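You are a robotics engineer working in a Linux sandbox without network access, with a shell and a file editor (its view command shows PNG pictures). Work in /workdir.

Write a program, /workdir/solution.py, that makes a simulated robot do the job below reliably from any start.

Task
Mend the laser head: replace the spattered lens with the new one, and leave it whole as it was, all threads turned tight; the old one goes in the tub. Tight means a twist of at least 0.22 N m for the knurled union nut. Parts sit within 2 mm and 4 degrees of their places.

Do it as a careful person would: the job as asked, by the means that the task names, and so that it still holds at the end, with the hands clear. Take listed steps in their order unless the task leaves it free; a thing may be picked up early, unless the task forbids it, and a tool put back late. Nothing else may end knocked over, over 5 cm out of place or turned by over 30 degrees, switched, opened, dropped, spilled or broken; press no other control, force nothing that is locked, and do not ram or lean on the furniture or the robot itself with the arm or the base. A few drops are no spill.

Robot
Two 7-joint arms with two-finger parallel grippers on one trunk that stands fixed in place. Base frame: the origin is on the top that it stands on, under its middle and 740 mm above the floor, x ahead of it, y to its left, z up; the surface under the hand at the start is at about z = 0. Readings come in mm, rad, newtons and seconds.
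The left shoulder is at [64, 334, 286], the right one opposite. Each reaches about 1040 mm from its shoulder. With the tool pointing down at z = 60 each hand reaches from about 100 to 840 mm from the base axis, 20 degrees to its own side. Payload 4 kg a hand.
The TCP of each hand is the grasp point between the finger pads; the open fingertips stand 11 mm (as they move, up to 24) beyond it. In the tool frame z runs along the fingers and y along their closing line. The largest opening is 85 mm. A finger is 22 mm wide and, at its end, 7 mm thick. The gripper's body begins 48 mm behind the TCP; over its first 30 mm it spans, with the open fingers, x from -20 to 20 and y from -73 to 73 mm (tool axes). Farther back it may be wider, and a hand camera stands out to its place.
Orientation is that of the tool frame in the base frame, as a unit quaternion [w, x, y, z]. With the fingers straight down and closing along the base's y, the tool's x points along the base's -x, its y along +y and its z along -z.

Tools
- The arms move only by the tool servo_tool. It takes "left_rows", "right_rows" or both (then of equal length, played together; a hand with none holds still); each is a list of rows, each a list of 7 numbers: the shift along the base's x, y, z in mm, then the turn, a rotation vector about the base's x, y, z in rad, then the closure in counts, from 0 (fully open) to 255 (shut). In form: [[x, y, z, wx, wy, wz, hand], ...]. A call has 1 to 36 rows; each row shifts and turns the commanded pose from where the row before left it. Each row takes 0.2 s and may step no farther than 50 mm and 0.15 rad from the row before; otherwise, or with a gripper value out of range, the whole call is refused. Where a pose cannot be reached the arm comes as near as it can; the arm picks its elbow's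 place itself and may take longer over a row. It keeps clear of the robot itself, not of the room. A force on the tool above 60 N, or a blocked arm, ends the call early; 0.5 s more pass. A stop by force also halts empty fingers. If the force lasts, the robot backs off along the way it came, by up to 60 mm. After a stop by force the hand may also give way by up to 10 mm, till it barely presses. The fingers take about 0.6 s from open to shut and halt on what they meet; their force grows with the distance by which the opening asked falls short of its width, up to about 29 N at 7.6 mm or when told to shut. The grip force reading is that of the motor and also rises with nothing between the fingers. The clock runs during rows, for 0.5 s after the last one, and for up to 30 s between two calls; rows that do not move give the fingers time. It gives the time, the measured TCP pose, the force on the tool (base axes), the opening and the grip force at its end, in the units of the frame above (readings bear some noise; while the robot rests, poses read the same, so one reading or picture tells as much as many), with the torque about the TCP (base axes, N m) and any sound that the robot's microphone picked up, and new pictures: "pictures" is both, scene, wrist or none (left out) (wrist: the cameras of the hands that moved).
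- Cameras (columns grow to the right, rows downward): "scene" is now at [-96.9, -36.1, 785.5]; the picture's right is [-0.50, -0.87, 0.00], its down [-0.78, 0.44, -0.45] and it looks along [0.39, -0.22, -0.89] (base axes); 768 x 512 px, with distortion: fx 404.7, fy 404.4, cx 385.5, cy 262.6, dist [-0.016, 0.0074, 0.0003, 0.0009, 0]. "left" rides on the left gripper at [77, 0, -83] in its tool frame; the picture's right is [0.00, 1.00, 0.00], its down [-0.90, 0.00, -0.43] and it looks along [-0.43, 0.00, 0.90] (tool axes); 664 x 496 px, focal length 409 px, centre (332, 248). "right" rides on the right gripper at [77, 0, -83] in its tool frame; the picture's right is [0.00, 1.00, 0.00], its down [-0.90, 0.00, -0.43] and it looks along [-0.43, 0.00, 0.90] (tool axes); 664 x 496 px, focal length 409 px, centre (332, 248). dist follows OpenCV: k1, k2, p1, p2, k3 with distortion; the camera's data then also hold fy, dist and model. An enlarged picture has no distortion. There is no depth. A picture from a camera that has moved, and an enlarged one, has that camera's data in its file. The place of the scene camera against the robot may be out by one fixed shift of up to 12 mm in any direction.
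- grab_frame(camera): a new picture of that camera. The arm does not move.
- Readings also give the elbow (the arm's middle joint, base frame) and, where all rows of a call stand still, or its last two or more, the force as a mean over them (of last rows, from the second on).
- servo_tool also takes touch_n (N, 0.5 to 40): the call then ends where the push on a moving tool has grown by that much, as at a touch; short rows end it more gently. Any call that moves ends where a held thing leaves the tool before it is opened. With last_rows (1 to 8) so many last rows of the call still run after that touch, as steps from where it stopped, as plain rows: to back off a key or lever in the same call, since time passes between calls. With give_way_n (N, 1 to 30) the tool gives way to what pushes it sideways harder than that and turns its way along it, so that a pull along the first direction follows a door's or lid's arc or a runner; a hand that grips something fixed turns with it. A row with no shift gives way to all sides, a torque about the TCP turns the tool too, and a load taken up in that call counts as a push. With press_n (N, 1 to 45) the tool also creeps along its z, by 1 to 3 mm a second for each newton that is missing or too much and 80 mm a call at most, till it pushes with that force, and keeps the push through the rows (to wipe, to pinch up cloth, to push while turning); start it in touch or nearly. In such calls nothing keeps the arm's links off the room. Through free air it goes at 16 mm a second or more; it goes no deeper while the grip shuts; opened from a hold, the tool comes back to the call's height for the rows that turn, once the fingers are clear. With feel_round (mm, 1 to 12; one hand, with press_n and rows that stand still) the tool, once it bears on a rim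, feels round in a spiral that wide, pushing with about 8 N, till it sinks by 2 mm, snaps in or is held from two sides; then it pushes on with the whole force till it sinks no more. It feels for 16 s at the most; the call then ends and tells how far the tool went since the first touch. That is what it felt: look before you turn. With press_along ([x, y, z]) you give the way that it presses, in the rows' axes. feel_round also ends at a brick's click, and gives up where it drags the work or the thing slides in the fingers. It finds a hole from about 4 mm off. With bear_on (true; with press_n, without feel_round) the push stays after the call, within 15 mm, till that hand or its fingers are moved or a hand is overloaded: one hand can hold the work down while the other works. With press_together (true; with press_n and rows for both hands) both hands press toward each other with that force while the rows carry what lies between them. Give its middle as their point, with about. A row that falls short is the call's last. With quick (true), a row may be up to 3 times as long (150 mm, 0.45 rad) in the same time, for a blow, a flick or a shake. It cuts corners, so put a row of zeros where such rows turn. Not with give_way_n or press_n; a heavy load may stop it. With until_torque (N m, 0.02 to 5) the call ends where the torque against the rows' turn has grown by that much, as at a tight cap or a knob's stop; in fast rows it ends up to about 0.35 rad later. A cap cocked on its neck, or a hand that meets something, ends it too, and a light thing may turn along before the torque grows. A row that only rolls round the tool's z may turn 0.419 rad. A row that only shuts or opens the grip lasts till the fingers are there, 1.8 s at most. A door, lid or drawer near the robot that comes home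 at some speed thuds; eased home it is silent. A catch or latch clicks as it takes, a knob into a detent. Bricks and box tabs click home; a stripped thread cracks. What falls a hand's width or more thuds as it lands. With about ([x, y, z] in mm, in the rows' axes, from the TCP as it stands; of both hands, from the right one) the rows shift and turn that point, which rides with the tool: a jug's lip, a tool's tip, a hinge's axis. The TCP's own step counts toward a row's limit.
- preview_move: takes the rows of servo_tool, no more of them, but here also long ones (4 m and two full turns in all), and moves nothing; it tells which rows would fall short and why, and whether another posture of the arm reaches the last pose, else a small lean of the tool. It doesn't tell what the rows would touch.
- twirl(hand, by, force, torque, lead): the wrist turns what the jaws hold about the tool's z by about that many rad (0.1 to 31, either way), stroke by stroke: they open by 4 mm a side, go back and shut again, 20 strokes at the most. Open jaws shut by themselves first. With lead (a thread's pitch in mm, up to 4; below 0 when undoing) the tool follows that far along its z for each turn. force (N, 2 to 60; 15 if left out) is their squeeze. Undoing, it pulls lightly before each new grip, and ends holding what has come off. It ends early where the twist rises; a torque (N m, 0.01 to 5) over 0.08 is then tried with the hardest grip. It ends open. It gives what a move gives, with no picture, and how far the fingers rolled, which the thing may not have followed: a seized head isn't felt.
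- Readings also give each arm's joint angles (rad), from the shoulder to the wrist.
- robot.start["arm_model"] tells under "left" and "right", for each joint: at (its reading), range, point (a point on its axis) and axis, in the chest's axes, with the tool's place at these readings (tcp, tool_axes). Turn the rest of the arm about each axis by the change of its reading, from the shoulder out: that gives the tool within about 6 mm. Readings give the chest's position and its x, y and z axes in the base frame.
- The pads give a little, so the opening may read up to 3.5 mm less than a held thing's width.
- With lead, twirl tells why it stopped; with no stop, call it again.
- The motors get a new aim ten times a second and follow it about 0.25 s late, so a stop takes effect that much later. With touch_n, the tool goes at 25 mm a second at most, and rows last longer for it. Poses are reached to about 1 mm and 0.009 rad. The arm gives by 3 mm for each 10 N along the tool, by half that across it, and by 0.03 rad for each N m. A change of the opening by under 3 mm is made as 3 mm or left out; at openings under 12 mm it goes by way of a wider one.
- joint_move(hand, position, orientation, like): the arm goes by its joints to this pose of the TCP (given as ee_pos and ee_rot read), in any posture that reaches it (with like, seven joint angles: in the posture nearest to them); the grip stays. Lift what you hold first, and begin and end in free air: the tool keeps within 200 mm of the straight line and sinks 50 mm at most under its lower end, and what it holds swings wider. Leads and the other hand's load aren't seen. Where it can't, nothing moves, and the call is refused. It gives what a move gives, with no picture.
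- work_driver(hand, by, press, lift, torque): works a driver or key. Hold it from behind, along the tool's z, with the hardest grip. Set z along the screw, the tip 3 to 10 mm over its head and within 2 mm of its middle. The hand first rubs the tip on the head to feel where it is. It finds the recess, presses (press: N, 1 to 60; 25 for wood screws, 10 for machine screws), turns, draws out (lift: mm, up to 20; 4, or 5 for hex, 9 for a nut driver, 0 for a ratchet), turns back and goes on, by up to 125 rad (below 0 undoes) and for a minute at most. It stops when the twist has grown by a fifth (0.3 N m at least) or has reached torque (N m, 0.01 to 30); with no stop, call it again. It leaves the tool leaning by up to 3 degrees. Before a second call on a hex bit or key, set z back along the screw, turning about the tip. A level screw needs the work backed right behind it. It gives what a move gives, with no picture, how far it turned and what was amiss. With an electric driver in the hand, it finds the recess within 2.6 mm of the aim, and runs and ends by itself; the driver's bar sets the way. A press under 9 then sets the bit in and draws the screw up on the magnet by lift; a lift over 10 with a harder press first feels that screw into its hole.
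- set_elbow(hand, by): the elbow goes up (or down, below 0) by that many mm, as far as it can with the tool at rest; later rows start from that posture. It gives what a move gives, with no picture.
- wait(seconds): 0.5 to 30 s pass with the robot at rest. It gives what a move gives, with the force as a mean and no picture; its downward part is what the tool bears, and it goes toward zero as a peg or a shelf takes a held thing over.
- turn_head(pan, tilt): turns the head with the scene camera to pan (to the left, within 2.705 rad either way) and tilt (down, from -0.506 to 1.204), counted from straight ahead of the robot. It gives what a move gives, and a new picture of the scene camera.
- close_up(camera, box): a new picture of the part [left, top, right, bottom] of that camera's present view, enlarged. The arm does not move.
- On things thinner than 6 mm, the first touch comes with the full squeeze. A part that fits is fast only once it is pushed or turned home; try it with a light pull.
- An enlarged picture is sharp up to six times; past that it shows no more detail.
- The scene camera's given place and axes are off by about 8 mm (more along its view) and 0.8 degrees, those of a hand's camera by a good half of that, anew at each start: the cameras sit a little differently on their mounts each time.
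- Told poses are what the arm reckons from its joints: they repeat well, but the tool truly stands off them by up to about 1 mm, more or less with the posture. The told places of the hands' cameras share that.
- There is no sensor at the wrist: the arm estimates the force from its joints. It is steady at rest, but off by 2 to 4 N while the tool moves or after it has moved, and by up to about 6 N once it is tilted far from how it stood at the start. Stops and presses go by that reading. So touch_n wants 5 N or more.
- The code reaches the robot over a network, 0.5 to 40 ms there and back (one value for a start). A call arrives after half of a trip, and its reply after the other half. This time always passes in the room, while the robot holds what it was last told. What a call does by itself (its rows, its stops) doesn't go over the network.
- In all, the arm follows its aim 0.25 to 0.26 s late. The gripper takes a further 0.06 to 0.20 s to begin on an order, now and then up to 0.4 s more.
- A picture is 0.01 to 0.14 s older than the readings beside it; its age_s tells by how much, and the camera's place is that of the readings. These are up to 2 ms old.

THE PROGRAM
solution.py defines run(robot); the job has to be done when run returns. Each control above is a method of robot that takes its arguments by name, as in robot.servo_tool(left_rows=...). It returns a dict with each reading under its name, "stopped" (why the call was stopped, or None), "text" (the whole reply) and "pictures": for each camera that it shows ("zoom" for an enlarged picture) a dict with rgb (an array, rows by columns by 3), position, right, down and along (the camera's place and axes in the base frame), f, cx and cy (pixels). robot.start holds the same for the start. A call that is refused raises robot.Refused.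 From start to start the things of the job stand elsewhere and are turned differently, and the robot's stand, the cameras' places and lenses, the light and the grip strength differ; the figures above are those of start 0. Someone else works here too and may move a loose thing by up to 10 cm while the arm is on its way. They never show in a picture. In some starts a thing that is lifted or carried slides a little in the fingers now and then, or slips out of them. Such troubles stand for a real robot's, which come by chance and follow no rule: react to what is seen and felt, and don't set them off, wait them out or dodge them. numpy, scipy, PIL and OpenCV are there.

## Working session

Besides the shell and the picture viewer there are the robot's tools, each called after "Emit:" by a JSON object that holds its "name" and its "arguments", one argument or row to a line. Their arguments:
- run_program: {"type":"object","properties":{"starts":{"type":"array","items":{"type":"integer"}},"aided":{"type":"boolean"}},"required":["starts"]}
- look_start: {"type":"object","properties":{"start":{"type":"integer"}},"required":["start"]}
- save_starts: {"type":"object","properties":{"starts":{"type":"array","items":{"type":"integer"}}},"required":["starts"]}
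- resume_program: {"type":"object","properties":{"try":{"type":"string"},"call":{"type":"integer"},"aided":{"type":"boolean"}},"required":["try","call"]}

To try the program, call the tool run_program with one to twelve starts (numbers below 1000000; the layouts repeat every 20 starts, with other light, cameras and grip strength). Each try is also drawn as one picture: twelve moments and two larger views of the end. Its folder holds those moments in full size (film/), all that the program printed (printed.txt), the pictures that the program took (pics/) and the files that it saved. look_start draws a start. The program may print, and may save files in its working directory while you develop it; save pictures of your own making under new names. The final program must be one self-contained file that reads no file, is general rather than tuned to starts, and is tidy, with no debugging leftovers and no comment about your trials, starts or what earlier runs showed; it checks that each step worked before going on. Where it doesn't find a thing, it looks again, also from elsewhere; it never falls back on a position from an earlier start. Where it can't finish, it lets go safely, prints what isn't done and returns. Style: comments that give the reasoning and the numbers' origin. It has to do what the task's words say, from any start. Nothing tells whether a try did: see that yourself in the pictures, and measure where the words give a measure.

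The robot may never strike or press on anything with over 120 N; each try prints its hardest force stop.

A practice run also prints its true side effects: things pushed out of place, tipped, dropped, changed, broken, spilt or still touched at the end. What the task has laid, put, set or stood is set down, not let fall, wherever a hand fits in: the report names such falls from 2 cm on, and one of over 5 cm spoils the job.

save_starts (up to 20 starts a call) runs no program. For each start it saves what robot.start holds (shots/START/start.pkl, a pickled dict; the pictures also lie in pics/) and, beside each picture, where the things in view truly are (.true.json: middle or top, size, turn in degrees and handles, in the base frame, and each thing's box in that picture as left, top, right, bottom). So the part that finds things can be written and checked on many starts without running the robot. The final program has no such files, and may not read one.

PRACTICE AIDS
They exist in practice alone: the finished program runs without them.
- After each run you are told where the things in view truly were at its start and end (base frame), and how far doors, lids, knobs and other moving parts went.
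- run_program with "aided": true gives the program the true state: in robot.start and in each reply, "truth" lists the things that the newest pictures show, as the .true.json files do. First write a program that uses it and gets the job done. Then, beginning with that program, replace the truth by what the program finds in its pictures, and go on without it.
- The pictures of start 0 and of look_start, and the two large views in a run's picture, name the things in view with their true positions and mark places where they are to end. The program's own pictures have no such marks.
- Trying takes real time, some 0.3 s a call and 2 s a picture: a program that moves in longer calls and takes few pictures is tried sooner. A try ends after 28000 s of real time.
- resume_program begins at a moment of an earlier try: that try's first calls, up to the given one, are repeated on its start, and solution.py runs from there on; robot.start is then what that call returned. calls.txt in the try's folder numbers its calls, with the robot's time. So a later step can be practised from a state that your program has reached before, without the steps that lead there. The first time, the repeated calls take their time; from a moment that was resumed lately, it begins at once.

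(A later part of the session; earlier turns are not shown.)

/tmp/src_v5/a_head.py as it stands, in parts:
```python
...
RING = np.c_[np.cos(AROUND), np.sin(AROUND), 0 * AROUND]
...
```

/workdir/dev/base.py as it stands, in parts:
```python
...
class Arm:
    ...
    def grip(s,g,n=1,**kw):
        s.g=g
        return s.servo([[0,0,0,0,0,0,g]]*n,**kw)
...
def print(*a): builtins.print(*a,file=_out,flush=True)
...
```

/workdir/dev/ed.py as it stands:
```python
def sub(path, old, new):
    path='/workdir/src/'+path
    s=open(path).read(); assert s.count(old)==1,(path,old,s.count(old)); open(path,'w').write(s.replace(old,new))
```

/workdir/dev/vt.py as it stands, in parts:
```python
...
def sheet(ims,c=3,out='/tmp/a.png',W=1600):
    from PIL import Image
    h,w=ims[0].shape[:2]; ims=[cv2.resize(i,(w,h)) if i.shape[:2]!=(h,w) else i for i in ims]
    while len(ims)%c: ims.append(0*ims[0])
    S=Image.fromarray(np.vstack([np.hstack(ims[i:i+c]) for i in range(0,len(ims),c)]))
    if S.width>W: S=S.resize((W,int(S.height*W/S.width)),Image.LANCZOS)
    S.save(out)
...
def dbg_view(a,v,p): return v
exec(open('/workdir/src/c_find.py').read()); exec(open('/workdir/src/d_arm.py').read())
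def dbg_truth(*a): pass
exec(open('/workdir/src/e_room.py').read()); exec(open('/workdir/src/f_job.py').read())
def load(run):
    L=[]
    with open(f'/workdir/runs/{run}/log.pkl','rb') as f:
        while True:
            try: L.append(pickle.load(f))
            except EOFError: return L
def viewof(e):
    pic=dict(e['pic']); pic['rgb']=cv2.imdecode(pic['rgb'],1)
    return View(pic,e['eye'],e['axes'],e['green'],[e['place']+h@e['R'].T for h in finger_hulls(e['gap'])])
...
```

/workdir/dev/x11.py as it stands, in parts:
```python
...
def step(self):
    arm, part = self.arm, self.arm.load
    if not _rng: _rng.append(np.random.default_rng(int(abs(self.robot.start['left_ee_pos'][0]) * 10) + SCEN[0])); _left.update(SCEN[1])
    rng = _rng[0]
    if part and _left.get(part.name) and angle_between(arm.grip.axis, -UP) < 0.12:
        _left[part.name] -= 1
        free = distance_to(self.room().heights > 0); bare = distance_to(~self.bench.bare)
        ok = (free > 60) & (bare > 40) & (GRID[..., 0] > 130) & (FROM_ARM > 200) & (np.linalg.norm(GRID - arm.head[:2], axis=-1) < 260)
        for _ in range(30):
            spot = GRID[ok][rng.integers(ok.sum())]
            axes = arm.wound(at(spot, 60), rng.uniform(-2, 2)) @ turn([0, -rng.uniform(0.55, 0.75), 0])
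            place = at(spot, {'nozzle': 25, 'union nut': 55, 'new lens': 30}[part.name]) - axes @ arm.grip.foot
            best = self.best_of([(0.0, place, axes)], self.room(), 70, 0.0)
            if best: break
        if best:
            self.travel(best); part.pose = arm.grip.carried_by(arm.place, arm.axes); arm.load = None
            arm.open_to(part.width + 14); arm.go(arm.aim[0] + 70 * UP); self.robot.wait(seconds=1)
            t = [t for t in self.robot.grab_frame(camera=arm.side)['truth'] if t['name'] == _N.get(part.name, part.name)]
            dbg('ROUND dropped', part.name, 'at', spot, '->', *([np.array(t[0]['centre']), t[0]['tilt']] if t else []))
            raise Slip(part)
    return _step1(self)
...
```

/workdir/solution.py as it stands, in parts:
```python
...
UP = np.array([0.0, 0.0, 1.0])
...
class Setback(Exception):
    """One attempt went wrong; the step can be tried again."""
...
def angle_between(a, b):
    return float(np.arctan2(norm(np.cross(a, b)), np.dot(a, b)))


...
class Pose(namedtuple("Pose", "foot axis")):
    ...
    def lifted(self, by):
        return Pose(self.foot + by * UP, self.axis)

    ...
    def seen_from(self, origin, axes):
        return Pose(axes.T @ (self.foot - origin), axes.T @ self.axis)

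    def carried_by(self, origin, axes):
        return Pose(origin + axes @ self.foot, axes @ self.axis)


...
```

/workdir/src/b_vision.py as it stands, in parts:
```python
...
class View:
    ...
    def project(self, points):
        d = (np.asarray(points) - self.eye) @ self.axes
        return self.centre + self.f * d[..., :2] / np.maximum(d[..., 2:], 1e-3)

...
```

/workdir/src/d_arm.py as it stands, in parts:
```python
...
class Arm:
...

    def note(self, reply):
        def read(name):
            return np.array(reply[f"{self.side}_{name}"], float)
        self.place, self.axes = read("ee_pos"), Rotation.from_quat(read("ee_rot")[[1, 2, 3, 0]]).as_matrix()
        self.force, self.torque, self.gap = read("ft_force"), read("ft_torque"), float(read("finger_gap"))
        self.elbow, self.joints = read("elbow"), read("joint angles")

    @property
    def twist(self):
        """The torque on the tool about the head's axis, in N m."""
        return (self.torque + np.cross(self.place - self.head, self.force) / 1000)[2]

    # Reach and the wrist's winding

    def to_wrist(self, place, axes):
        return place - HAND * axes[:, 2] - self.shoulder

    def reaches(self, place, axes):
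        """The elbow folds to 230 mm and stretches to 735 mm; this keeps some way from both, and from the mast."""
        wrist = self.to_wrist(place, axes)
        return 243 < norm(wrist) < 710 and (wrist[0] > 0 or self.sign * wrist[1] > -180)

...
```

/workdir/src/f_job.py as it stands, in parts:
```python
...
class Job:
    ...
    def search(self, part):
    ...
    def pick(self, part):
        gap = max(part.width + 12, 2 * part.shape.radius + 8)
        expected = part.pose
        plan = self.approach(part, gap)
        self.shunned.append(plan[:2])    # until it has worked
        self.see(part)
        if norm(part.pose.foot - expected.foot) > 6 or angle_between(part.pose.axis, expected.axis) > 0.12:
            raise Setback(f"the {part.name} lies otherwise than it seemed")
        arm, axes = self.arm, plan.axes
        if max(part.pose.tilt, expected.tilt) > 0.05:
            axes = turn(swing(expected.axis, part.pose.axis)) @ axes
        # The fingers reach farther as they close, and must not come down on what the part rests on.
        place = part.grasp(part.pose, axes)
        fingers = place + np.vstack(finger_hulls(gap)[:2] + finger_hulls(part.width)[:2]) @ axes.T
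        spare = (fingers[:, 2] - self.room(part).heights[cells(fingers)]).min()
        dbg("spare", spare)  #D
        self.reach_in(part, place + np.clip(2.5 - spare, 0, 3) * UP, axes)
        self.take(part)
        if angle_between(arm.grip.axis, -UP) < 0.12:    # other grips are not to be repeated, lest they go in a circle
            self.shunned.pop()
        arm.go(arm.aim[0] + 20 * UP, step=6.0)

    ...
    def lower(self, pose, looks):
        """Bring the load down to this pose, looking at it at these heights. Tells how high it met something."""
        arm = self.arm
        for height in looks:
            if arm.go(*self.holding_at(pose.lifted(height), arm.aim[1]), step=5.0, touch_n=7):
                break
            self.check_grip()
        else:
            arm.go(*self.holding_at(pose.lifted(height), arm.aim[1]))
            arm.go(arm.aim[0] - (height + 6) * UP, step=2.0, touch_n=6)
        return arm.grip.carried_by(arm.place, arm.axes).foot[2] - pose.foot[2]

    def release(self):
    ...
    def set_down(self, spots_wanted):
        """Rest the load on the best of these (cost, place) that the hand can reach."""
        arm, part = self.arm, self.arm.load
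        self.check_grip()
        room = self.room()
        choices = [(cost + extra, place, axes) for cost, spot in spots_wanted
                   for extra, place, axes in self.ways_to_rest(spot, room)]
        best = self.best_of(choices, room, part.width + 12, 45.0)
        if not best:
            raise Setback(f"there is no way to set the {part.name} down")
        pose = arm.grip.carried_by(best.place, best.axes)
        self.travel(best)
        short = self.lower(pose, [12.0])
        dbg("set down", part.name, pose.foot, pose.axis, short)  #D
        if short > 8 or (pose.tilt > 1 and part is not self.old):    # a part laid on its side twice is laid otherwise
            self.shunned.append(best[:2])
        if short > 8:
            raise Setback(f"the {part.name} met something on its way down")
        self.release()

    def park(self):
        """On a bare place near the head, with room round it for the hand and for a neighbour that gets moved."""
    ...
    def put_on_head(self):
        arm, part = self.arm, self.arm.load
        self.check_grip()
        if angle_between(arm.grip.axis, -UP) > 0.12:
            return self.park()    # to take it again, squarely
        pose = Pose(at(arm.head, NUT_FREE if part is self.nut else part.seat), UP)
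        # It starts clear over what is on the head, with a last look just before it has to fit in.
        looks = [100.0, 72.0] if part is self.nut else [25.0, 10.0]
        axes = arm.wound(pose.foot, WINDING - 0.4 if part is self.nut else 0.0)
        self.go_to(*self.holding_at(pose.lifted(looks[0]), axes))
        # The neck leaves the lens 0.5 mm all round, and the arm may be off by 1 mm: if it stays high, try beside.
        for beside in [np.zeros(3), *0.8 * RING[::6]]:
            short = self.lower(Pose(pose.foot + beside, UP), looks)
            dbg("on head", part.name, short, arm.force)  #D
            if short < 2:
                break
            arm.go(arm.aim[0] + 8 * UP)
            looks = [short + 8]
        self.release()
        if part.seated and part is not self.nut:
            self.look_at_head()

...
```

```bash
cd /workdir; cat > /tmp/e2.py <<'E'
exec(open('/workdir/dev/ed.py').read())
sub('d_arm.py','''    # Reach and the wrist's winding
''','''    @property
    def holds_squarely(self):
        """Whether the fingers point down the load's axis, from its top."""
        return angle_between(self.grip.axis, -UP) < 0.12

    # Reach and the wrist's winding
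''')
sub('f_job.py','''        if angle_between(arm.grip.axis, -UP) < 0.12:    # other grips''','''        if arm.holds_squarely:    # other grips''')
sub('f_job.py','''        if angle_between(arm.grip.axis, -UP) > 0.12:
            return self.park()''','''        if not arm.holds_squarely:
            return self.park()''')
sub('f_job.py','''(height + 6) * UP, step=2.0''','''(height + 12) * UP, step=2.0''')
sub('f_job.py','''        if short > 8 or (pose.tilt > 1 and part is not self.old):    # a part laid on its side twice is laid otherwise
            self.shunned.append(best[:2])
        if short > 8:
            raise Setback(f"the {part.name} met something on its way down")
        self.release()
''','''        # In a leant grip the camera sees the nozzle end on, so that only the touch tells its height well.
        blocked = short > (22 if part is self.nozzle and not arm.holds_squarely else 8)
        if blocked or (pose.tilt > 1 and part is not self.old):    # a part laid on its side twice is laid otherwise
            self.shunned.append(best[:2])
        if blocked:
            raise Setback(f"the {part.name} met something on its way down")
        arm.grip = arm.grip.carried_by(arm.place, arm.axes).lifted(-short).seen_from(arm.place, arm.axes)
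        self.release()
''')
E
python3 /tmp/e2.py; sed -i 's/^        for _ in range(30):$/        best = None\n        if not ok.any(): ok = (free > 40) \& (bare > 25) \& (GRID[..., 0] > 130) \& (FROM_ARM > 200) \& (np.linalg.norm(GRID - arm.head[:2], axis=-1) < 360)\n        for _ in range(30 * int(ok.any())):/' dev/x11.py; cat dev/x11.py | sed -n 8,16p; dev/build.sh final; awk 'length>120' solution.py; python3 -m pyflakes solution.py 2>&1 | head; cp solution.py /tmp/final_v6.py; dev/build.sh
```

```text
        _left[part.name] -= 1
        free = distance_to(self.room().heights > 0); bare = distance_to(~self.bench.bare)
        ok = (free > 60) & (bare > 40) & (GRID[..., 0] > 130) & (FROM_ARM > 200) & (np.linalg.norm(GRID - arm.head[:2], axis=-1) < 260)
        best = None
        if not ok.any(): ok = (free > 40) & (bare > 25) & (GRID[..., 0] > 130) & (FROM_ARM > 200) & (np.linalg.norm(GRID - arm.head[:2], axis=-1) < 360)
        for _ in range(30 * int(ok.any())):
            spot = GRID[ok][rng.integers(ok.sum())]
            axes = arm.wound(at(spot, 60), rng.uniform(-2, 2)) @ turn([0, -rng.uniform(0.55, 0.75), 0])
            place = at(spot, {'nozzle': 25, 'union nut': 55, 'new lens': 30}[part.name]) - axes @ arm.grip.foot
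python3.13: No module named pyflakes
```

Emit:
{"name": "run_program", "arguments": {
  "starts": [1010,1011,1012,1013,1014,1015,1016,1017,1018,1019]
}}

```text
start 1010: the program ran to its end; ended at 606 s after 341 calls; force stops 0; side effects: none; picture: runs/040_start1010/film.png
truly, at the start (base frame, mm): new lens middle [136.0, 88.0, 8.0], turned -116.0 degrees; welding nozzle middle [275.0, 50.0, 150.0], turned -90.0 degrees; knurled union nut middle [275.0, 50.0, 114.0], turned -90.0 degrees; used tub top [275.0, -135.0, 4.0], turned -90.0 degrees; laser head leaflet middle [498.0, -56.0, 133.0], turned -77.0 degrees; tub middle [275.0, -135.0, 16.0], turned -90.0 degrees
truly, at the end (base frame, mm): welding nozzle middle [276.0, 49.0, 150.0], turned -67.0 degrees; knurled union nut middle [275.0, 50.0, 114.0], turned 37.0 degrees; spattered lens middle [276.0, -136.0, 12.0], turned -59.0 degrees; used tub top [275.0, -135.0, 4.0], turned -90.0 degrees
Once more, as the fingers did not close on the new lens.
The laser head is mended.

start 1011: the program ran to its end; ended at 529 s after 310 calls; force stops 0; side effects: none; picture: runs/040_start1011/film.png
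truly, at the start (base frame, mm): new lens middle [160.0, -103.0, 8.0], turned -92.0 degrees; welding nozzle middle [275.0, 0.0, 150.0], turned -90.0 degrees; knurled union nut middle [275.0, 0.0, 114.0], turned -90.0 degrees; used tub top [275.0, -185.0, 4.0], turned -90.0 degrees; laser head leaflet middle [579.0, 47.0, 133.0], turned -79.0 degrees; optics pad middle [270.0, 170.0, 3.0], turned -90.0 degrees; tub middle [275.0, -185.0, 16.0], turned -90.0 degrees
truly, at the end (base frame, mm): welding nozzle middle [275.0, 0.0, 150.0], turned -79.0 degrees; knurled union nut middle [275.0, 0.0, 114.0], turned 40.0 degrees; spattered lens middle [277.0, -185.0, 12.0], turned -61.0 degrees; used tub top [275.0, -185.0, 4.0], turned -90.0 degrees
The laser head is mended.

start 1012: the program ran to its end; ended at 554 s after 318 calls; force stops 0; side effects: none; picture: runs/040_start1012/film.png
truly, at the start (base frame, mm): new lens middle [191.0, -19.0, 14.0], turned -151.0 degrees; welding nozzle middle [225.0, 50.0, 150.0], turned -90.0 degrees; knurled union nut middle [225.0, 50.0, 114.0], turned -90.0 degrees; used tub top [225.0, -135.0, 4.0], turned -90.0 degrees; laser head leaflet middle [421.0, 113.0, 133.0], turned -97.0 degrees; optics pad middle [220.0, 220.0, 3.0], turned -90.0 degrees; tub middle [225.0, -135.0, 16.0], turned -90.0 degrees
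truly, at the end (base frame, mm): new lens middle [191.0, -19.0, 14.0], turned -151.0 degrees; welding nozzle middle [37.0, -59.0, 14.0], turned -88.0 degrees; knurled union nut middle [124.0, 64.0, 18.0], turned -111.0 degrees; spattered lens middle [225.0, 50.0, 107.0], turned -91.0 degrees; used tub top [225.0, -135.0, 4.0], turned -90.0 degrees
Looking for it, as the union nut slipped out of the fingers.
Looking for it, as the nozzle slipped out of the fingers.
Stopping, as the nozzle was not found.
Not done: the new lens is not in its place on the head; the nozzle is not in its place on the head; the union nut is not in its place on the head; the union nut is not tight; the spattered lens is not set down in the tub.

start 1013: the program ran to its end; ended at 636 s after 372 calls; force stops 0; side effects: none; picture: runs/040_start1013/film.png
truly, at the start (base frame, mm): new lens middle [268.0, -9.0, 8.0], turned 81.0 degrees; welding nozzle middle [175.0, 0.0, 150.0], turned -90.0 degrees; knurled union nut middle [175.0, 0.0, 114.0], turned -90.0 degrees; used tub top [175.0, -185.0, 4.0], turned -90.0 degrees; laser head leaflet middle [461.0, 53.0, 133.0], turned -105.0 degrees; tub middle [175.0, -185.0, 16.0], turned -90.0 degrees
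truly, at the end (base frame, mm): welding nozzle middle [175.0, 0.0, 150.0], turned -98.0 degrees; knurled union nut middle [175.0, 0.0, 114.0], turned 70.0 degrees; spattered lens middle [175.0, -185.0, 12.0], turned -45.0 degrees; used tub top [175.0, -185.0, 4.0], turned -90.0 degrees
Once more, as no grip had room at the new lens.
Looking for it, as the union nut slipped out of the fingers.
The laser head is mended.

start 1014: the program ran to its end; ended at 686 s after 392 calls; force stops 0; side effects: none; picture: runs/040_start1014/film.png
truly, at the start (base frame, mm): new lens middle [68.0, 97.0, 8.0], turned 42.0 degrees; welding nozzle middle [225.0, 100.0, 150.0], turned -90.0 degrees; knurled union nut middle [225.0, 100.0, 114.0], turned -90.0 degrees; used tub top [225.0, -85.0, 4.0], turned -90.0 degrees; laser head leaflet middle [502.0, 85.0, 133.0], turned -98.0 degrees; optics pad middle [220.0, 270.0, 3.0], turned -90.0 degrees
truly, at the end (base frame, mm): new lens middle [47.0, 44.0, 18.0], turned 22.0 degrees; welding nozzle middle [344.0, 137.0, 42.0], turned -90.0 degrees; knurled union nut middle [328.0, 236.0, 18.0], turned -37.0 degrees; spattered lens middle [226.0, -85.0, 12.0], turned -61.0 degrees; used tub top [225.0, -85.0, 4.0], turned -90.0 degrees
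Looking for it, as the new lens slipped out of the fingers.
Stopping, as the new lens was not found.
Not done: the new lens is not in its place on the head; the nozzle is not in its place on the head; the union nut is not in its place on the head; the union nut is not tight.

start 1015: the program ran to its end; ended at 553 s after 317 calls; force stops 0; side effects: none; picture: runs/040_start1015/film.png
truly, at the start (base frame, mm): new lens middle [164.0, 67.0, 8.0], turned -172.0 degrees; welding nozzle middle [275.0, -50.0, 150.0], turned -90.0 degrees; knurled union nut middle [275.0, -50.0, 114.0], turned -90.0 degrees; used tub top [275.0, -235.0, 4.0], turned -90.0 degrees; tub middle [275.0, -235.0, 16.0], turned -90.0 degrees; optics pad middle [270.0, 120.0, 3.0], turned -90.0 degrees; laser head leaflet middle [636.0, -75.0, 133.0], turned -87.0 degrees
truly, at the end (base frame, mm): welding nozzle middle [275.0, -50.0, 150.0], turned -98.0 degrees; knurled union nut middle [275.0, -50.0, 114.0], turned 48.0 degrees; spattered lens middle [276.0, -235.0, 12.0], turned -60.0 degrees; used tub top [275.0, -235.0, 4.0], turned -90.0 degrees
The laser head is mended.

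start 1016: the program ran to its end; ended at 641 s after 381 calls; force stops 0; side effects: none; picture: runs/040_start1016/film.png
truly, at the start (base frame, mm): new lens middle [256.0, 160.0, 13.0], turned -133.0 degrees; welding nozzle middle [275.0, -50.0, 150.0], turned -90.0 degrees; knurled union nut middle [275.0, -50.0, 114.0], turned -90.0 degrees; used tub top [275.0, -235.0, 4.0], turned -90.0 degrees; laser head leaflet middle [636.0, -69.0, 133.0], turned -83.0 degrees; tub middle [275.0, -235.0, 16.0], turned -90.0 degrees; optics pad middle [281.0, 112.0, 3.0], turned -116.0 degrees
truly, at the end (base frame, mm): welding nozzle middle [276.0, -50.0, 150.0], turned -104.0 degrees; knurled union nut middle [275.0, -50.0, 114.0], turned 49.0 degrees; spattered lens middle [277.0, -235.0, 12.0], turned -62.0 degrees; used tub top [275.0, -235.0, 4.0], turned -90.0 degrees
The laser head is mended.

start 1017: the program ran to its end; ended at 532 s after 311 calls; force stops 0; side effects: none; picture: runs/040_start1017/film.png
truly, at the start (base frame, mm): new lens middle [325.0, 207.0, 14.0], turned -29.0 degrees; welding nozzle middle [225.0, 50.0, 150.0], turned -90.0 degrees; knurled union nut middle [225.0, 50.0, 114.0], turned -90.0 degrees; used tub top [225.0, -135.0, 4.0], turned -90.0 degrees; laser head leaflet middle [573.0, -83.0, 133.0], turned -100.0 degrees; tub middle [225.0, -135.0, 16.0], turned -90.0 degrees; optics pad middle [297.0, 182.0, 3.0], turned -55.0 degrees
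truly, at the end (base frame, mm): welding nozzle middle [225.0, 50.0, 150.0], turned -94.0 degrees; knurled union nut middle [225.0, 50.0, 114.0], turned 63.0 degrees; spattered lens middle [226.0, -135.0, 12.0], turned -60.0 degrees; used tub top [225.0, -135.0, 4.0], turned -90.0 degrees
The laser head is mended.

start 1018: the program ran to its end; ended at 552 s after 326 calls; force stops 0; side effects: none; picture: runs/040_start1018/film.png
truly, at the start (base frame, mm): new lens middle [113.0, 3.0, 8.0], turned -157.0 degrees; welding nozzle middle [275.0, 50.0, 150.0], turned -90.0 degrees; knurled union nut middle [275.0, 50.0, 114.0], turned -90.0 degrees; used tub top [275.0, -135.0, 4.0], turned -90.0 degrees; laser head leaflet middle [491.0, 15.0, 133.0], turned -100.0 degrees; tub middle [275.0, -135.0, 16.0], turned -90.0 degrees
truly, at the end (base frame, mm): welding nozzle middle [275.0, 50.0, 150.0], turned -99.0 degrees; knurled union nut middle [275.0, 50.0, 114.0], turned 70.0 degrees; spattered lens middle [277.0, -135.0, 12.0], turned -71.0 degrees; used tub top [275.0, -135.0, 4.0], turned -90.0 degrees
The laser head is mended.

start 1019: the program ran to its end; ended at 550 s after 318 calls; force stops 0; side effects: none; picture: runs/040_start1019/film.png
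truly, at the start (base frame, mm): new lens middle [395.0, 160.0, 8.0], turned -74.0 degrees; welding nozzle middle [275.0, -50.0, 150.0], turned -90.0 degrees; knurled union nut middle [275.0, -50.0, 114.0], turned -90.0 degrees; used tub top [275.0, -235.0, 4.0], turned -90.0 degrees; laser head leaflet middle [514.0, -101.0, 133.0], turned -97.0 degrees; optics pad middle [270.0, 120.0, 3.0], turned -90.0 degrees
truly, at the end (base frame, mm): welding nozzle middle [275.0, -50.0, 150.0], turned -78.0 degrees; knurled union nut middle [275.0, -50.0, 114.0], turned 39.0 degrees; spattered lens middle [277.0, -235.0, 12.0], turned -61.0 degrees; used tub top [275.0, -235.0, 4.0], turned -90.0 degrees
The laser head is mended.
```

```bash
cd /workdir; grep -v "judge\|elbow\|raised\|the force on the tool changed\|in hand\|spare\|preview" runs/040_start1012/out.txt | sed -n '28,200p' | cut -c1-170 | grep -v " pic " | head -90
```

```text
 175.4 #93 close [224.6  50.  144.5] 54.0 [-0.9 -0.9  0.1] [-0.22 -0.06  0.01]
 193.9 #99 close [224.3  50.1 144.1] 53.7 [ 0.  -1.1 -0.2] [-0.1   0.2  -0.14]
 212.6 #105 close [224.7  49.8 144.2] 53.2 [-0.7 -1.4  0.4] [-0.19 -0.06 -0.31]
 231.1 #111 close [224.3  50.2 144.2] 53.7 [ 0.  -0.5 -0.3] [-0.34  0.14  0.04]
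 249.6 #117 close [224.4  50.4 144.5] 54.0 [ 0.7  0.  -0.5] [-0.12  0.16 -0.14]
 250.7 #118 pull 3.1 [ 0.1  0.4 -2.6] 54.0
 254.2 #122 GRIP union nut c [225.67  49.73 144.56] tilt 0.18 sure 0.9
 256.8 #123 STEP load union nut ['spattered lens', 'nozzle'] []
 256.8 #124 GRIP union nut c [225.08  50.14 229.81] tilt 1.17 sure 0.9
 256.8 #125 best left -9.41 [109.73  63.95  42.3 ] -0.16 [ 0.01 -0.02 -1.  ] 69
 261.2 #126    stopped: stopped in row 15 (left hand): the held thing left the tool; the commanded pose is now the measured one
 261.2 #126     heard: thud
 261.2 #126 SLIP the union nut slipped out of the fingers [111.35  65.26 220.1 ]
 261.2 #126 STEP load None ['spattered lens', 'nozzle'] ['union nut']
 262.5 #128 best left 2.8 [111.4   65.17 300.  ] 0.8 [ 0.  0. -1.] 1
 265.2 #130 ROUGH union nut c [124.27  63.29  23.16] tilt 1.4 sure 0.83
 269.3 #132 best left 3.66 [124.27  63.29 130.  ] 0.8 [ 0.  0. -1.] 1
 274.3 #136 best left 7.47 [124.27  63.29 130.  ] -0.8 [ 0.  0. -1.] 1
 278.6 #138 INSPECT union nut c [123.3   63.72  17.12] tilt 0.93 sure 0.83
 278.6 #138 STEP load None ['spattered lens', 'nozzle'] []
 286.8 #141 best left 2.01 [224.81  49.66 158.19] 0.01 [ 0.  0. -1.] 19
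 289.7 #143 SEE nozzle c [224.48  50.21 148.68] tilt 0.41 sure 0.81
 297.2 #147 STEP load nozzle ['spattered lens'] []
 297.2 #148 GRIP nozzle c [225.08  49.77 169.51] tilt 0.46 sure 0.86
 297.2 #149 best left -9.38 [112.05 -63.82  49.39] -0.12 [-0.    0.01 -1.  ] 67
 300.1 #150    stopped: stopped in row 7 (left hand): the held thing left the tool; the commanded pose is now the measured one
 300.1 #150     heard: thud
 300.1 #150 SLIP the nozzle slipped out of the fingers [111.99 -64.31 144.81]
 302.3 #152 STEP load None ['spattered lens'] ['nozzle']
 303.8 #154 best left 2.8 [111.87 -64.37 300.  ] 0.8 [ 0.  0. -1.] 1
 306.3 #156 ROUGH nozzle c [ 35.55 -58.51  10.69] tilt 98.98 sure 0.7
 306.3 #156 INSPECT nozzle none
 307.8 #158 best left 2.8 [111.87 -64.37 300.  ] -0.8 [ 0.  0. -1.] 1
 311.4 #160 ROUGH nozzle c [ 36.99 -58.24  11.35] tilt 99.04 sure 0.77
 311.4 #160 INSPECT nozzle none
 312.6 #162 best left 4.3 [111.87 -64.37 300.  ] -2.3 [ 0.  0. -1.] 1
 315.9 #164 ROUGH nozzle none
 319.5 #167 best left 4.3 [111.87 -64.37 300.  ] 2.3 [ 0.  0. -1.] 1
 327.1 #169 ROUGH nozzle none
 328.8 #171 best left 2.8 [224.81  49.66 300.  ] 0.8 [ 0.  0. -1.] 1
 331.5 #173 ROUGH nozzle none
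 333.1 #175 best left 2.8 [224.81  49.66 300.  ] -0.8 [ 0.  0. -1.] 1
 336.6 #177 ROUGH nozzle none
 337.4 #179 best left 4.3 [224.81  49.66 300.  ] -2.3 [ 0.  0. -1.] 1
 340.7 #181 ROUGH nozzle none
 341.7 #183 best left 4.3 [224.81  49.66 300.  ] 2.3 [ 0.  0. -1.] 1
 349.4 #185 ROUGH nozzle none
 362.4 #194 best left 2.8 [373.49   0.7  300.  ] 0.8 [ 0.  0. -1.] 1
 366.7 #196 ROUGH nozzle none
 370.4 #199 best left 2.8 [373.49   0.7  300.  ] -0.8 [ 0.  0. -1.] 1
 373.8 #201 ROUGH nozzle none
 375.1 #203 best left 4.3 [373.49   0.7  300.  ] -2.3 [ 0.  0. -1.] 1
 378.4 #205 ROUGH nozzle none
 379.8 #207 best left 4.3 [373.49   0.7  300.  ] 2.3 [ 0.  0. -1.] 1
 387.5 #209 ROUGH nozzle none
 389.7 #211 best left 2.8 [164.81 219.66 300.  ] 0.8 [ 0.  0. -1.] 1
 393.0 #213 ROUGH nozzle none
 396.1 #216 best left 2.8 [164.81 219.66 300.  ] -0.8 [ 0.  0. -1.] 1
 399.4 #218 ROUGH nozzle none
 401.5 #221 best left 4.3 [164.81 219.66 300.  ] -2.3 [ 0.  0. -1.] 1
 404.6 #223 ROUGH nozzle none
 408.2 #226 best left 4.3 [164.81 219.66 300.  ] 2.3 [ 0.  0. -1.] 1
 415.8 #228 ROUGH nozzle none
 418.8 #231 best left 2.8 [ 164.81 -120.34  300.  ] 0.8 [ 0.  0. -1.] 1
 422.8 #233 ROUGH nozzle none
 424.5 #235 best left 2.8 [ 164.81 -120.34  300.  ] -0.8 [ 0.  0. -1.] 1
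 428.0 #237 ROUGH nozzle none
 431.4 #240 best left 4.3 [ 164.81 -120.34  300.  ] -2.3 [ 0.  0. -1.] 1
 434.5 #242 ROUGH nozzle none
 435.3 #244 best left 4.3 [ 164.81 -120.34  300.  ] 2.3 [ 0.  0. -1.] 1
 443.0 #246 ROUGH nozzle none
 444.5 #248 best left 2.8 [344.81 329.66 300.  ] 0.8 [ 0.  0. -1.] 1
 448.0 #250 ROUGH nozzle none
 448.9 #252 best left 2.8 [344.81 329.66 300.  ] -0.8 [ 0.  0. -1.] 1
 452.4 #254 ROUGH nozzle none
 453.2 #256 best left 4.3 [344.81 329.66 300.  ] -2.3 [ 0.  0. -1.] 1
 456.5 #258 ROUGH nozzle none
 457.2 #260 best left 4.3 [344.81 329.66 300.  ] 2.3 [ 0.  0. -1.] 1
 465.0 #262 ROUGH nozzle none
 466.0 #264 best left 2.8 [ 344.81 -230.34  300.  ] 0.8 [ 0.  0. -1.] 1
 471.0 #266 ROUGH nozzle none
 472.6 #268 best left 2.8 [ 344.81 -230.34  300.  ] -0.8 [ 0.  0. -1.] 1
 476.1 #270 ROUGH nozzle none
 477.1 #272 best left 4.3 [ 344.81 -230.34  300.  ] -2.3 [ 0.  0. -1.] 1
 480.4 #274 ROUGH nozzle none
 481.2 #276 best left 4.3 [ 344.81 -230.34  300.  ] 2.3 [ 0.  0. -1.] 1
 488.9 #278 ROUGH nozzle none
 490.0 #280 best left 2.8 [264.81 469.66 300.  ] 0.8 [ 0.  0. -1.] 1
 494.6 #282 ROUGH nozzle none
 497.2 #285 best left 2.8 [264.81 469.66 300.  ] -0.8 [ 0.  0. -1.] 1
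```

View /workdir/runs/040_start1012/film.png

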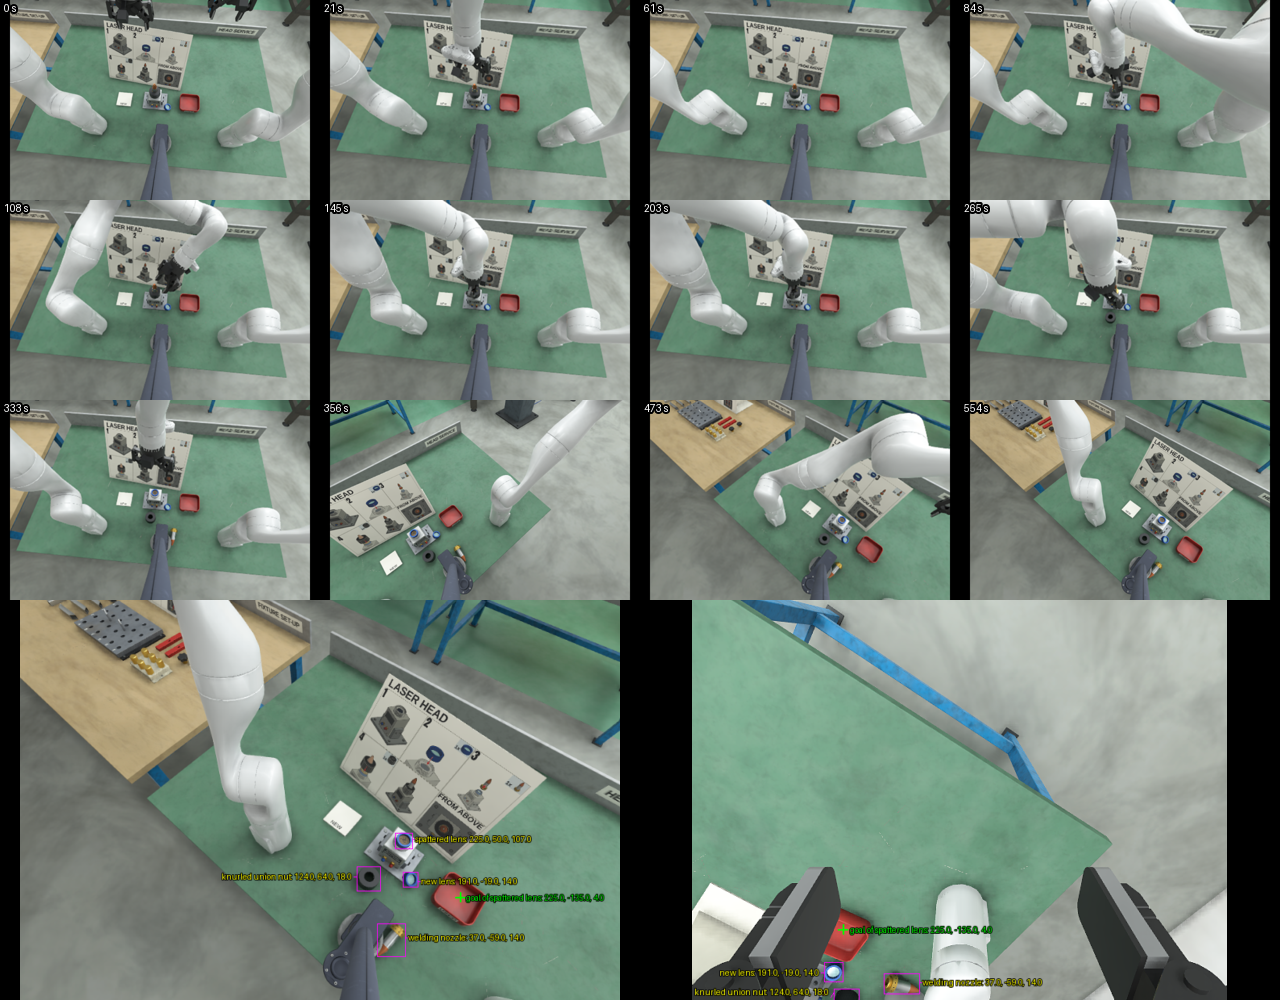

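```bash
cd /workdir; grep -v "judge\|elbow\|raised\|the force on the tool changed\|in hand\|spare\|preview" runs/040_start1014/out.txt | grep -v " pic " | grep -B14 -A14 "SLIP" | cut -c1-170; grep -v "judge\|elbow\|raised\|the force on the tool changed\|in hand\|spare\|preview" runs/040_start1010/out.txt | grep -v " pic " | grep -B6 -A12 "SETBACK" | cut -c1-170;  grep -v "judge\|elbow\|raised\|the force on the tool changed\|in hand\|spare\|preview" runs/040_start1013/out.txt | grep -v " pic " | grep -B6 -A8 "SETBACK\|SLIP" | cut -c1-170
```

```text
 298.5 #161 STEP load spattered lens [] []
 298.5 #162 best left 2.8 [224. -79. 170.] 0.8 [ 0.  0. -1.] 1
 300.8 #164 tub (array([226., -85.]), np.float64(1.5707963267948966))
 300.8 #165 GRIP spattered lens c [223.94 -79.05 148.53] tilt 0.58 sure 0.96
 300.8 #166 best left 7.34 [226.2  -84.87  32.47] 0.68 [ 0.01 -0.01 -1.  ] 18
 307.6 #171 GRIP spattered lens c [226.38 -84.59  23.72] tilt 0.12 sure 0.95
 311.1 #173 set down spattered lens [226. -85.   4.] [ 0. -0.  1.] 0.02
 313.3 #176 SEE spattered lens c [225.91 -85.34  10.94] tilt 0.24 sure 0.9
 313.3 #176 STEP load None [] []
 319.7 #180 best right 3.1 [67.7  96.96 27.14] -0.07 [-0.01 -0.   -1.  ] 16
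 329.7 #184 SEE new lens c [67.53 96.53  7.68] tilt 0.08 sure 0.97
 335.1 #188 STEP load new lens [] []
 335.1 #189 GRIP new lens c [67.66 97.22 27.82] tilt 0.32 sure 0.96
 339.6 #192    stopped: stopped in row 10 (right hand): the held thing left the tool; the commanded pose is now the measured one
 339.6 #192 SLIP the new lens slipped out of the fingers [205.49  99.57 123.92]
 341.8 #194 STEP load None [] ['new lens']
 347.6 #198 best left 2.8 [205.52  99.57 300.  ] 0.8 [ 0.  0. -1.] 1
 351.5 #200 ROUGH new lens c [41.34 43.31  7.39] tilt 91.38 sure 0.92
 351.5 #200 INSPECT new lens none
 353.5 #202 best left 2.8 [205.52  99.57 300.  ] -0.8 [ 0.  0. -1.] 1
 357.0 #204 ROUGH new lens c [46.06 43.78 13.84] tilt 89.83 sure 0.83
 357.0 #204 INSPECT new lens none
 358.6 #206 best left 4.3 [205.52  99.57 300.  ] -2.3 [ 0.  0. -1.] 1
 361.9 #208 ROUGH new lens none
 363.6 #210 best left 4.3 [205.52  99.57 300.  ] 2.3 [ 0.  0. -1.] 1
 371.4 #212 ROUGH new lens c [226.7  -76.53  23.55] tilt 38.35 sure 0.0
 382.0 #220 best left 2.8 [-19.77 766.84 300.  ] 0.8 [ 0.  0. -1.] 1
 385.5 #222 ROUGH new lens c [  9.06 764.59   4.56] tilt 96.42 sure 0.73
 391.0 #225 best left 2.8 [  9.06 764.59 130.  ] 0.8 [ 0.  0. -1.] 1
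 314.2 #171 GRIP spattered lens c [ 276.62 -135.93   22.51] tilt 0.44 sure 0.93
 317.8 #173 set down spattered lens [ 277. -136.    4.] [0. 0. 1.] 0.12
 319.9 #176 SEE spattered lens c [ 277.17 -135.83   10.4 ] tilt 0.51 sure 0.9
 319.9 #176 STEP load None [] []
 320.9 #178 best left 2.16 [137.42  87.56  27.68] 0.02 [-0.01  0.01 -1.  ] 19
 326.4 #182 SEE new lens c [136.81  86.74   7.46] tilt 0.23 sure 0.98
 331.0 #185 SETBACK the fingers did not close on the new lens
 333.2 #187 STEP load None [] ['new lens']
 334.6 #189 best left 2.8 [136.81  86.74 300.  ] 0.8 [ 0.  0. -1.] 1
 336.9 #191 ROUGH new lens c [163.35 182.89   6.91] tilt 1.12 sure 0.92
 343.6 #196 best right 2.8 [163.35 182.89 130.  ] -0.8 [ 0.  0. -1.] 1
 351.9 #200 best right 4.3 [163.35 182.89 130.  ] -2.3 [ 0.  0. -1.] 1
 355.2 #202 INSPECT new lens c [162.08 184.81   7.69] tilt 0.09 sure 0.95
 355.2 #202 STEP load None [] []
 360.8 #204 best right 2.11 [162.05 184.82  28.85] 0.08 [ 0. -0. -1.] 16
 369.6 #208 SEE new lens c [161.71 184.42   7.81] tilt 0.19 sure 0.97
 375.7 #212 STEP load new lens [] []
 375.7 #213 GRIP new lens c [161.79 183.79  27.75] tilt 1.12 sure 0.95
 381.6 #218 GRIP new lens c [275.08  50.51 131.18] tilt 0.37 sure 0.8
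 319.9 #174 set down spattered lens [ 175. -185.    4.] [0. 0. 1.] 0.58
 321.9 #177 SEE spattered lens c [ 175.33 -184.95   11.61] tilt 0.33 sure 0.9
 321.9 #177 STEP load None [] []
 324.2 #179 best left 3.39 [264.32 -22.46  29.81] 0.54 [ 0.  0. -1.] 50
 330.8 #183 drag new lens [27.5  47.63  0.  ] [264.2 -22.6  39.3] [-1.7 -0.6  0.6] True
 335.0 #185 dragged [291.4  25.3  41.2] [-1.6 -0.9 -0.8] 0.0
 336.9 #187 SETBACK no grip had room at the new lens
 339.3 #189 STEP load None [] ['new lens']
 340.7 #191 best left 2.8 [270.57 -11.63 300.  ] 0.8 [ 0.  0. -1.] 1
 342.8 #193 ROUGH new lens c [267.05  -9.35   4.41] tilt 5.26 sure 0.88
 344.5 #195 best left 2.8 [267.05  -9.35 130.  ] 0.8 [ 0.  0. -1.] 1
 349.2 #199 best left 3.66 [267.05  -9.35 130.  ] -0.8 [ 0.  0. -1.] 1
 352.7 #201 INSPECT new lens c [267.45  -9.2    7.85] tilt 0.16 sure 0.95
 352.7 #201 STEP load None [] []
 359.9 #204 best left 3.49 [267.4   -9.19  29.01] 0.59 [ 0. -0. -1.] 9
--
 405.8 #247 SEE nozzle c [174.68   0.43 149.03] tilt 0.26 sure 0.84
 405.8 #248 head [174.99  -0.15   0.  ] 0.87
 405.8 #248 STEP load None ['new lens', 'nozzle'] []
 407.5 #250 best left 2.33 [279.08 134.92  44.57] -0.04 [-0.01  0.01 -1.  ] 18
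 411.4 #254 SEE union nut c [278.8  135.32  17.8 ] tilt 1.17 sure 0.91
 418.0 #258    stopped: stopped in row 4 (left hand): the held thing left the tool; the commanded pose is now the measured one
 418.0 #258 SLIP the union nut slipped out of the fingers [278.81 135.63  20.1 ]
 420.4 #260 STEP load None ['new lens', 'nozzle'] ['union nut']
 421.6 #262 best left 2.8 [278.93 135.35 300.  ] 0.8 [ 0.  0. -1.] 1
 424.1 #264 ROUGH union nut c [269.62 127.49  16.44] tilt 0.26 sure 0.79
 430.9 #266 best left 2.8 [269.62 127.49 130.  ] 0.8 [ 0.  0. -1.] 1
 435.8 #270 best left 2.8 [269.62 127.49 130.  ] -0.8 [ 0.  0. -1.] 1
 439.4 #272 INSPECT union nut c [269.44 127.42  17.47] tilt 0.49 sure 0.79
 439.4 #272 STEP load None ['new lens', 'nozzle'] []
 444.7 #274 best left 2.26 [269.65 127.51  44.39] 0.13 [-0.01 -0.   -1.  ] 18
```

View /workdir/runs/040_start1014/film.png

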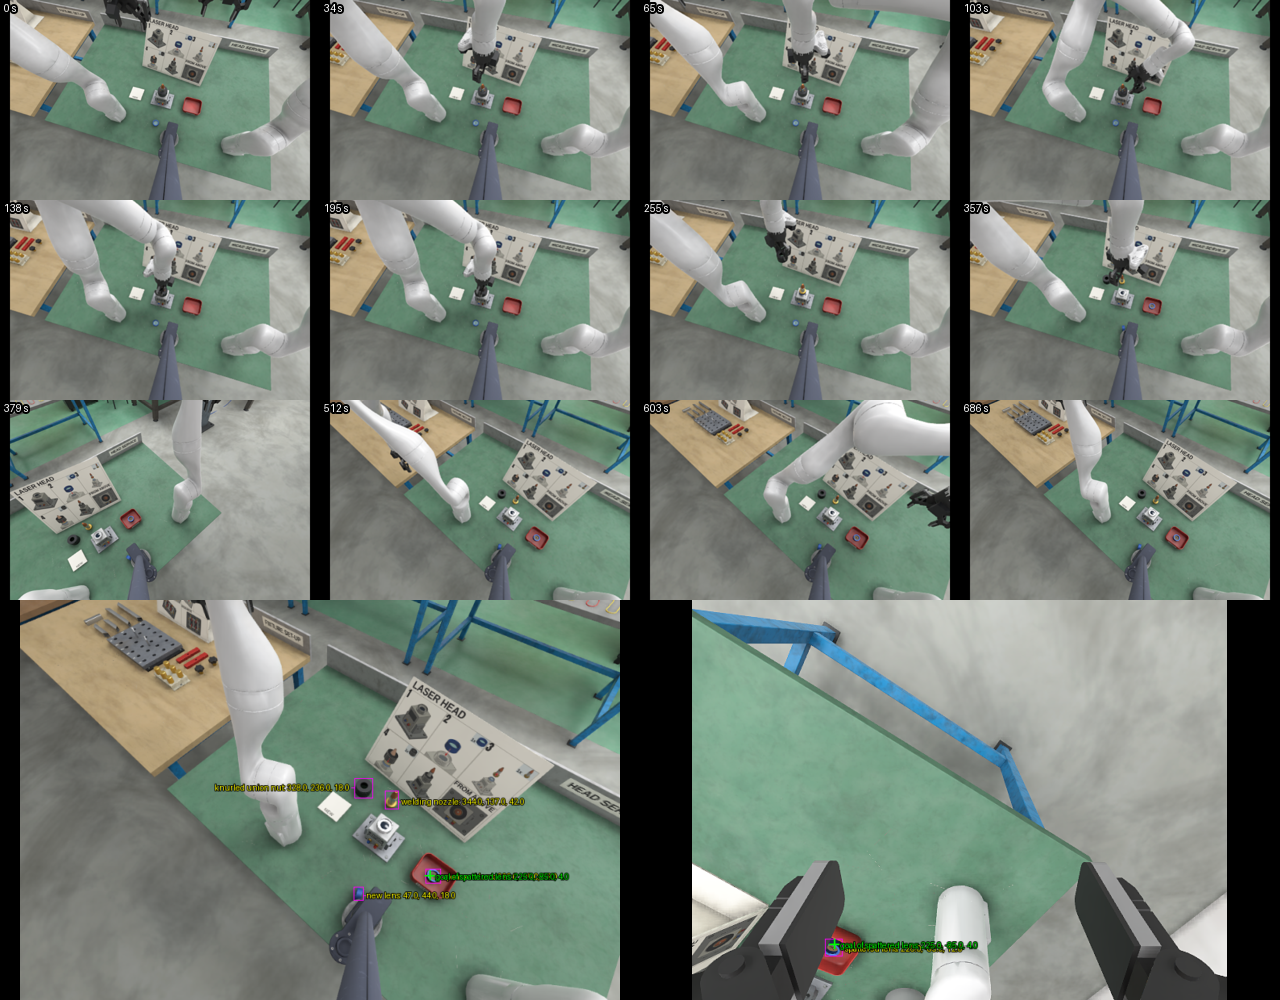

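```bash
cd /workdir; grep -n "#156 pic\|#160 pic" runs/040_start1012/out.txt; grep -n "#200 pic\|#204 pic" runs/040_start1014/out.txt; cat > /tmp/t_m.py <<'E'
exec(open('/workdir/dev/vt.py').read())
import re
ims=[]
for run,calls in (('040_start1012',(156,160)),('040_start1014',(200,204))):
    L=load(run); txt=open(f'/workdir/runs/{run}/out.txt').read()
    for c in calls:
        e=L[int(re.search(rf'#{c} pic (\d+)',txt).group(1))]; v=viewof(e)
        im=cv2.resize(np.clip(v.rgb,0,255).astype(np.uint8),None,fx=2,fy=2,interpolation=cv2.INTER_CUBIC)
        for r,z,col in ((60,0,(255,255,0)),(42,40,(255,0,255))):
            for u in v.project(r*RING+z*UP): cv2.circle(im,tuple(np.round(u*2+.5).astype(int)),2,col,-1)
        ims.append(im); print(v.eye)
sheet(ims,2)
E
python3 /tmp/t_m.py
```

```text
146: 306.3 #156 pic 24 search
152: 311.4 #160 pic 25 search
149: 351.5 #200 pic 36 search
158: 357.0 #204 pic 37 search
[ 175.15 -107.37  382.57]
[  66.92 -126.12  382.14]
[274.71  82.03 375.28]
[187.04  29.79 375.5 ]
```

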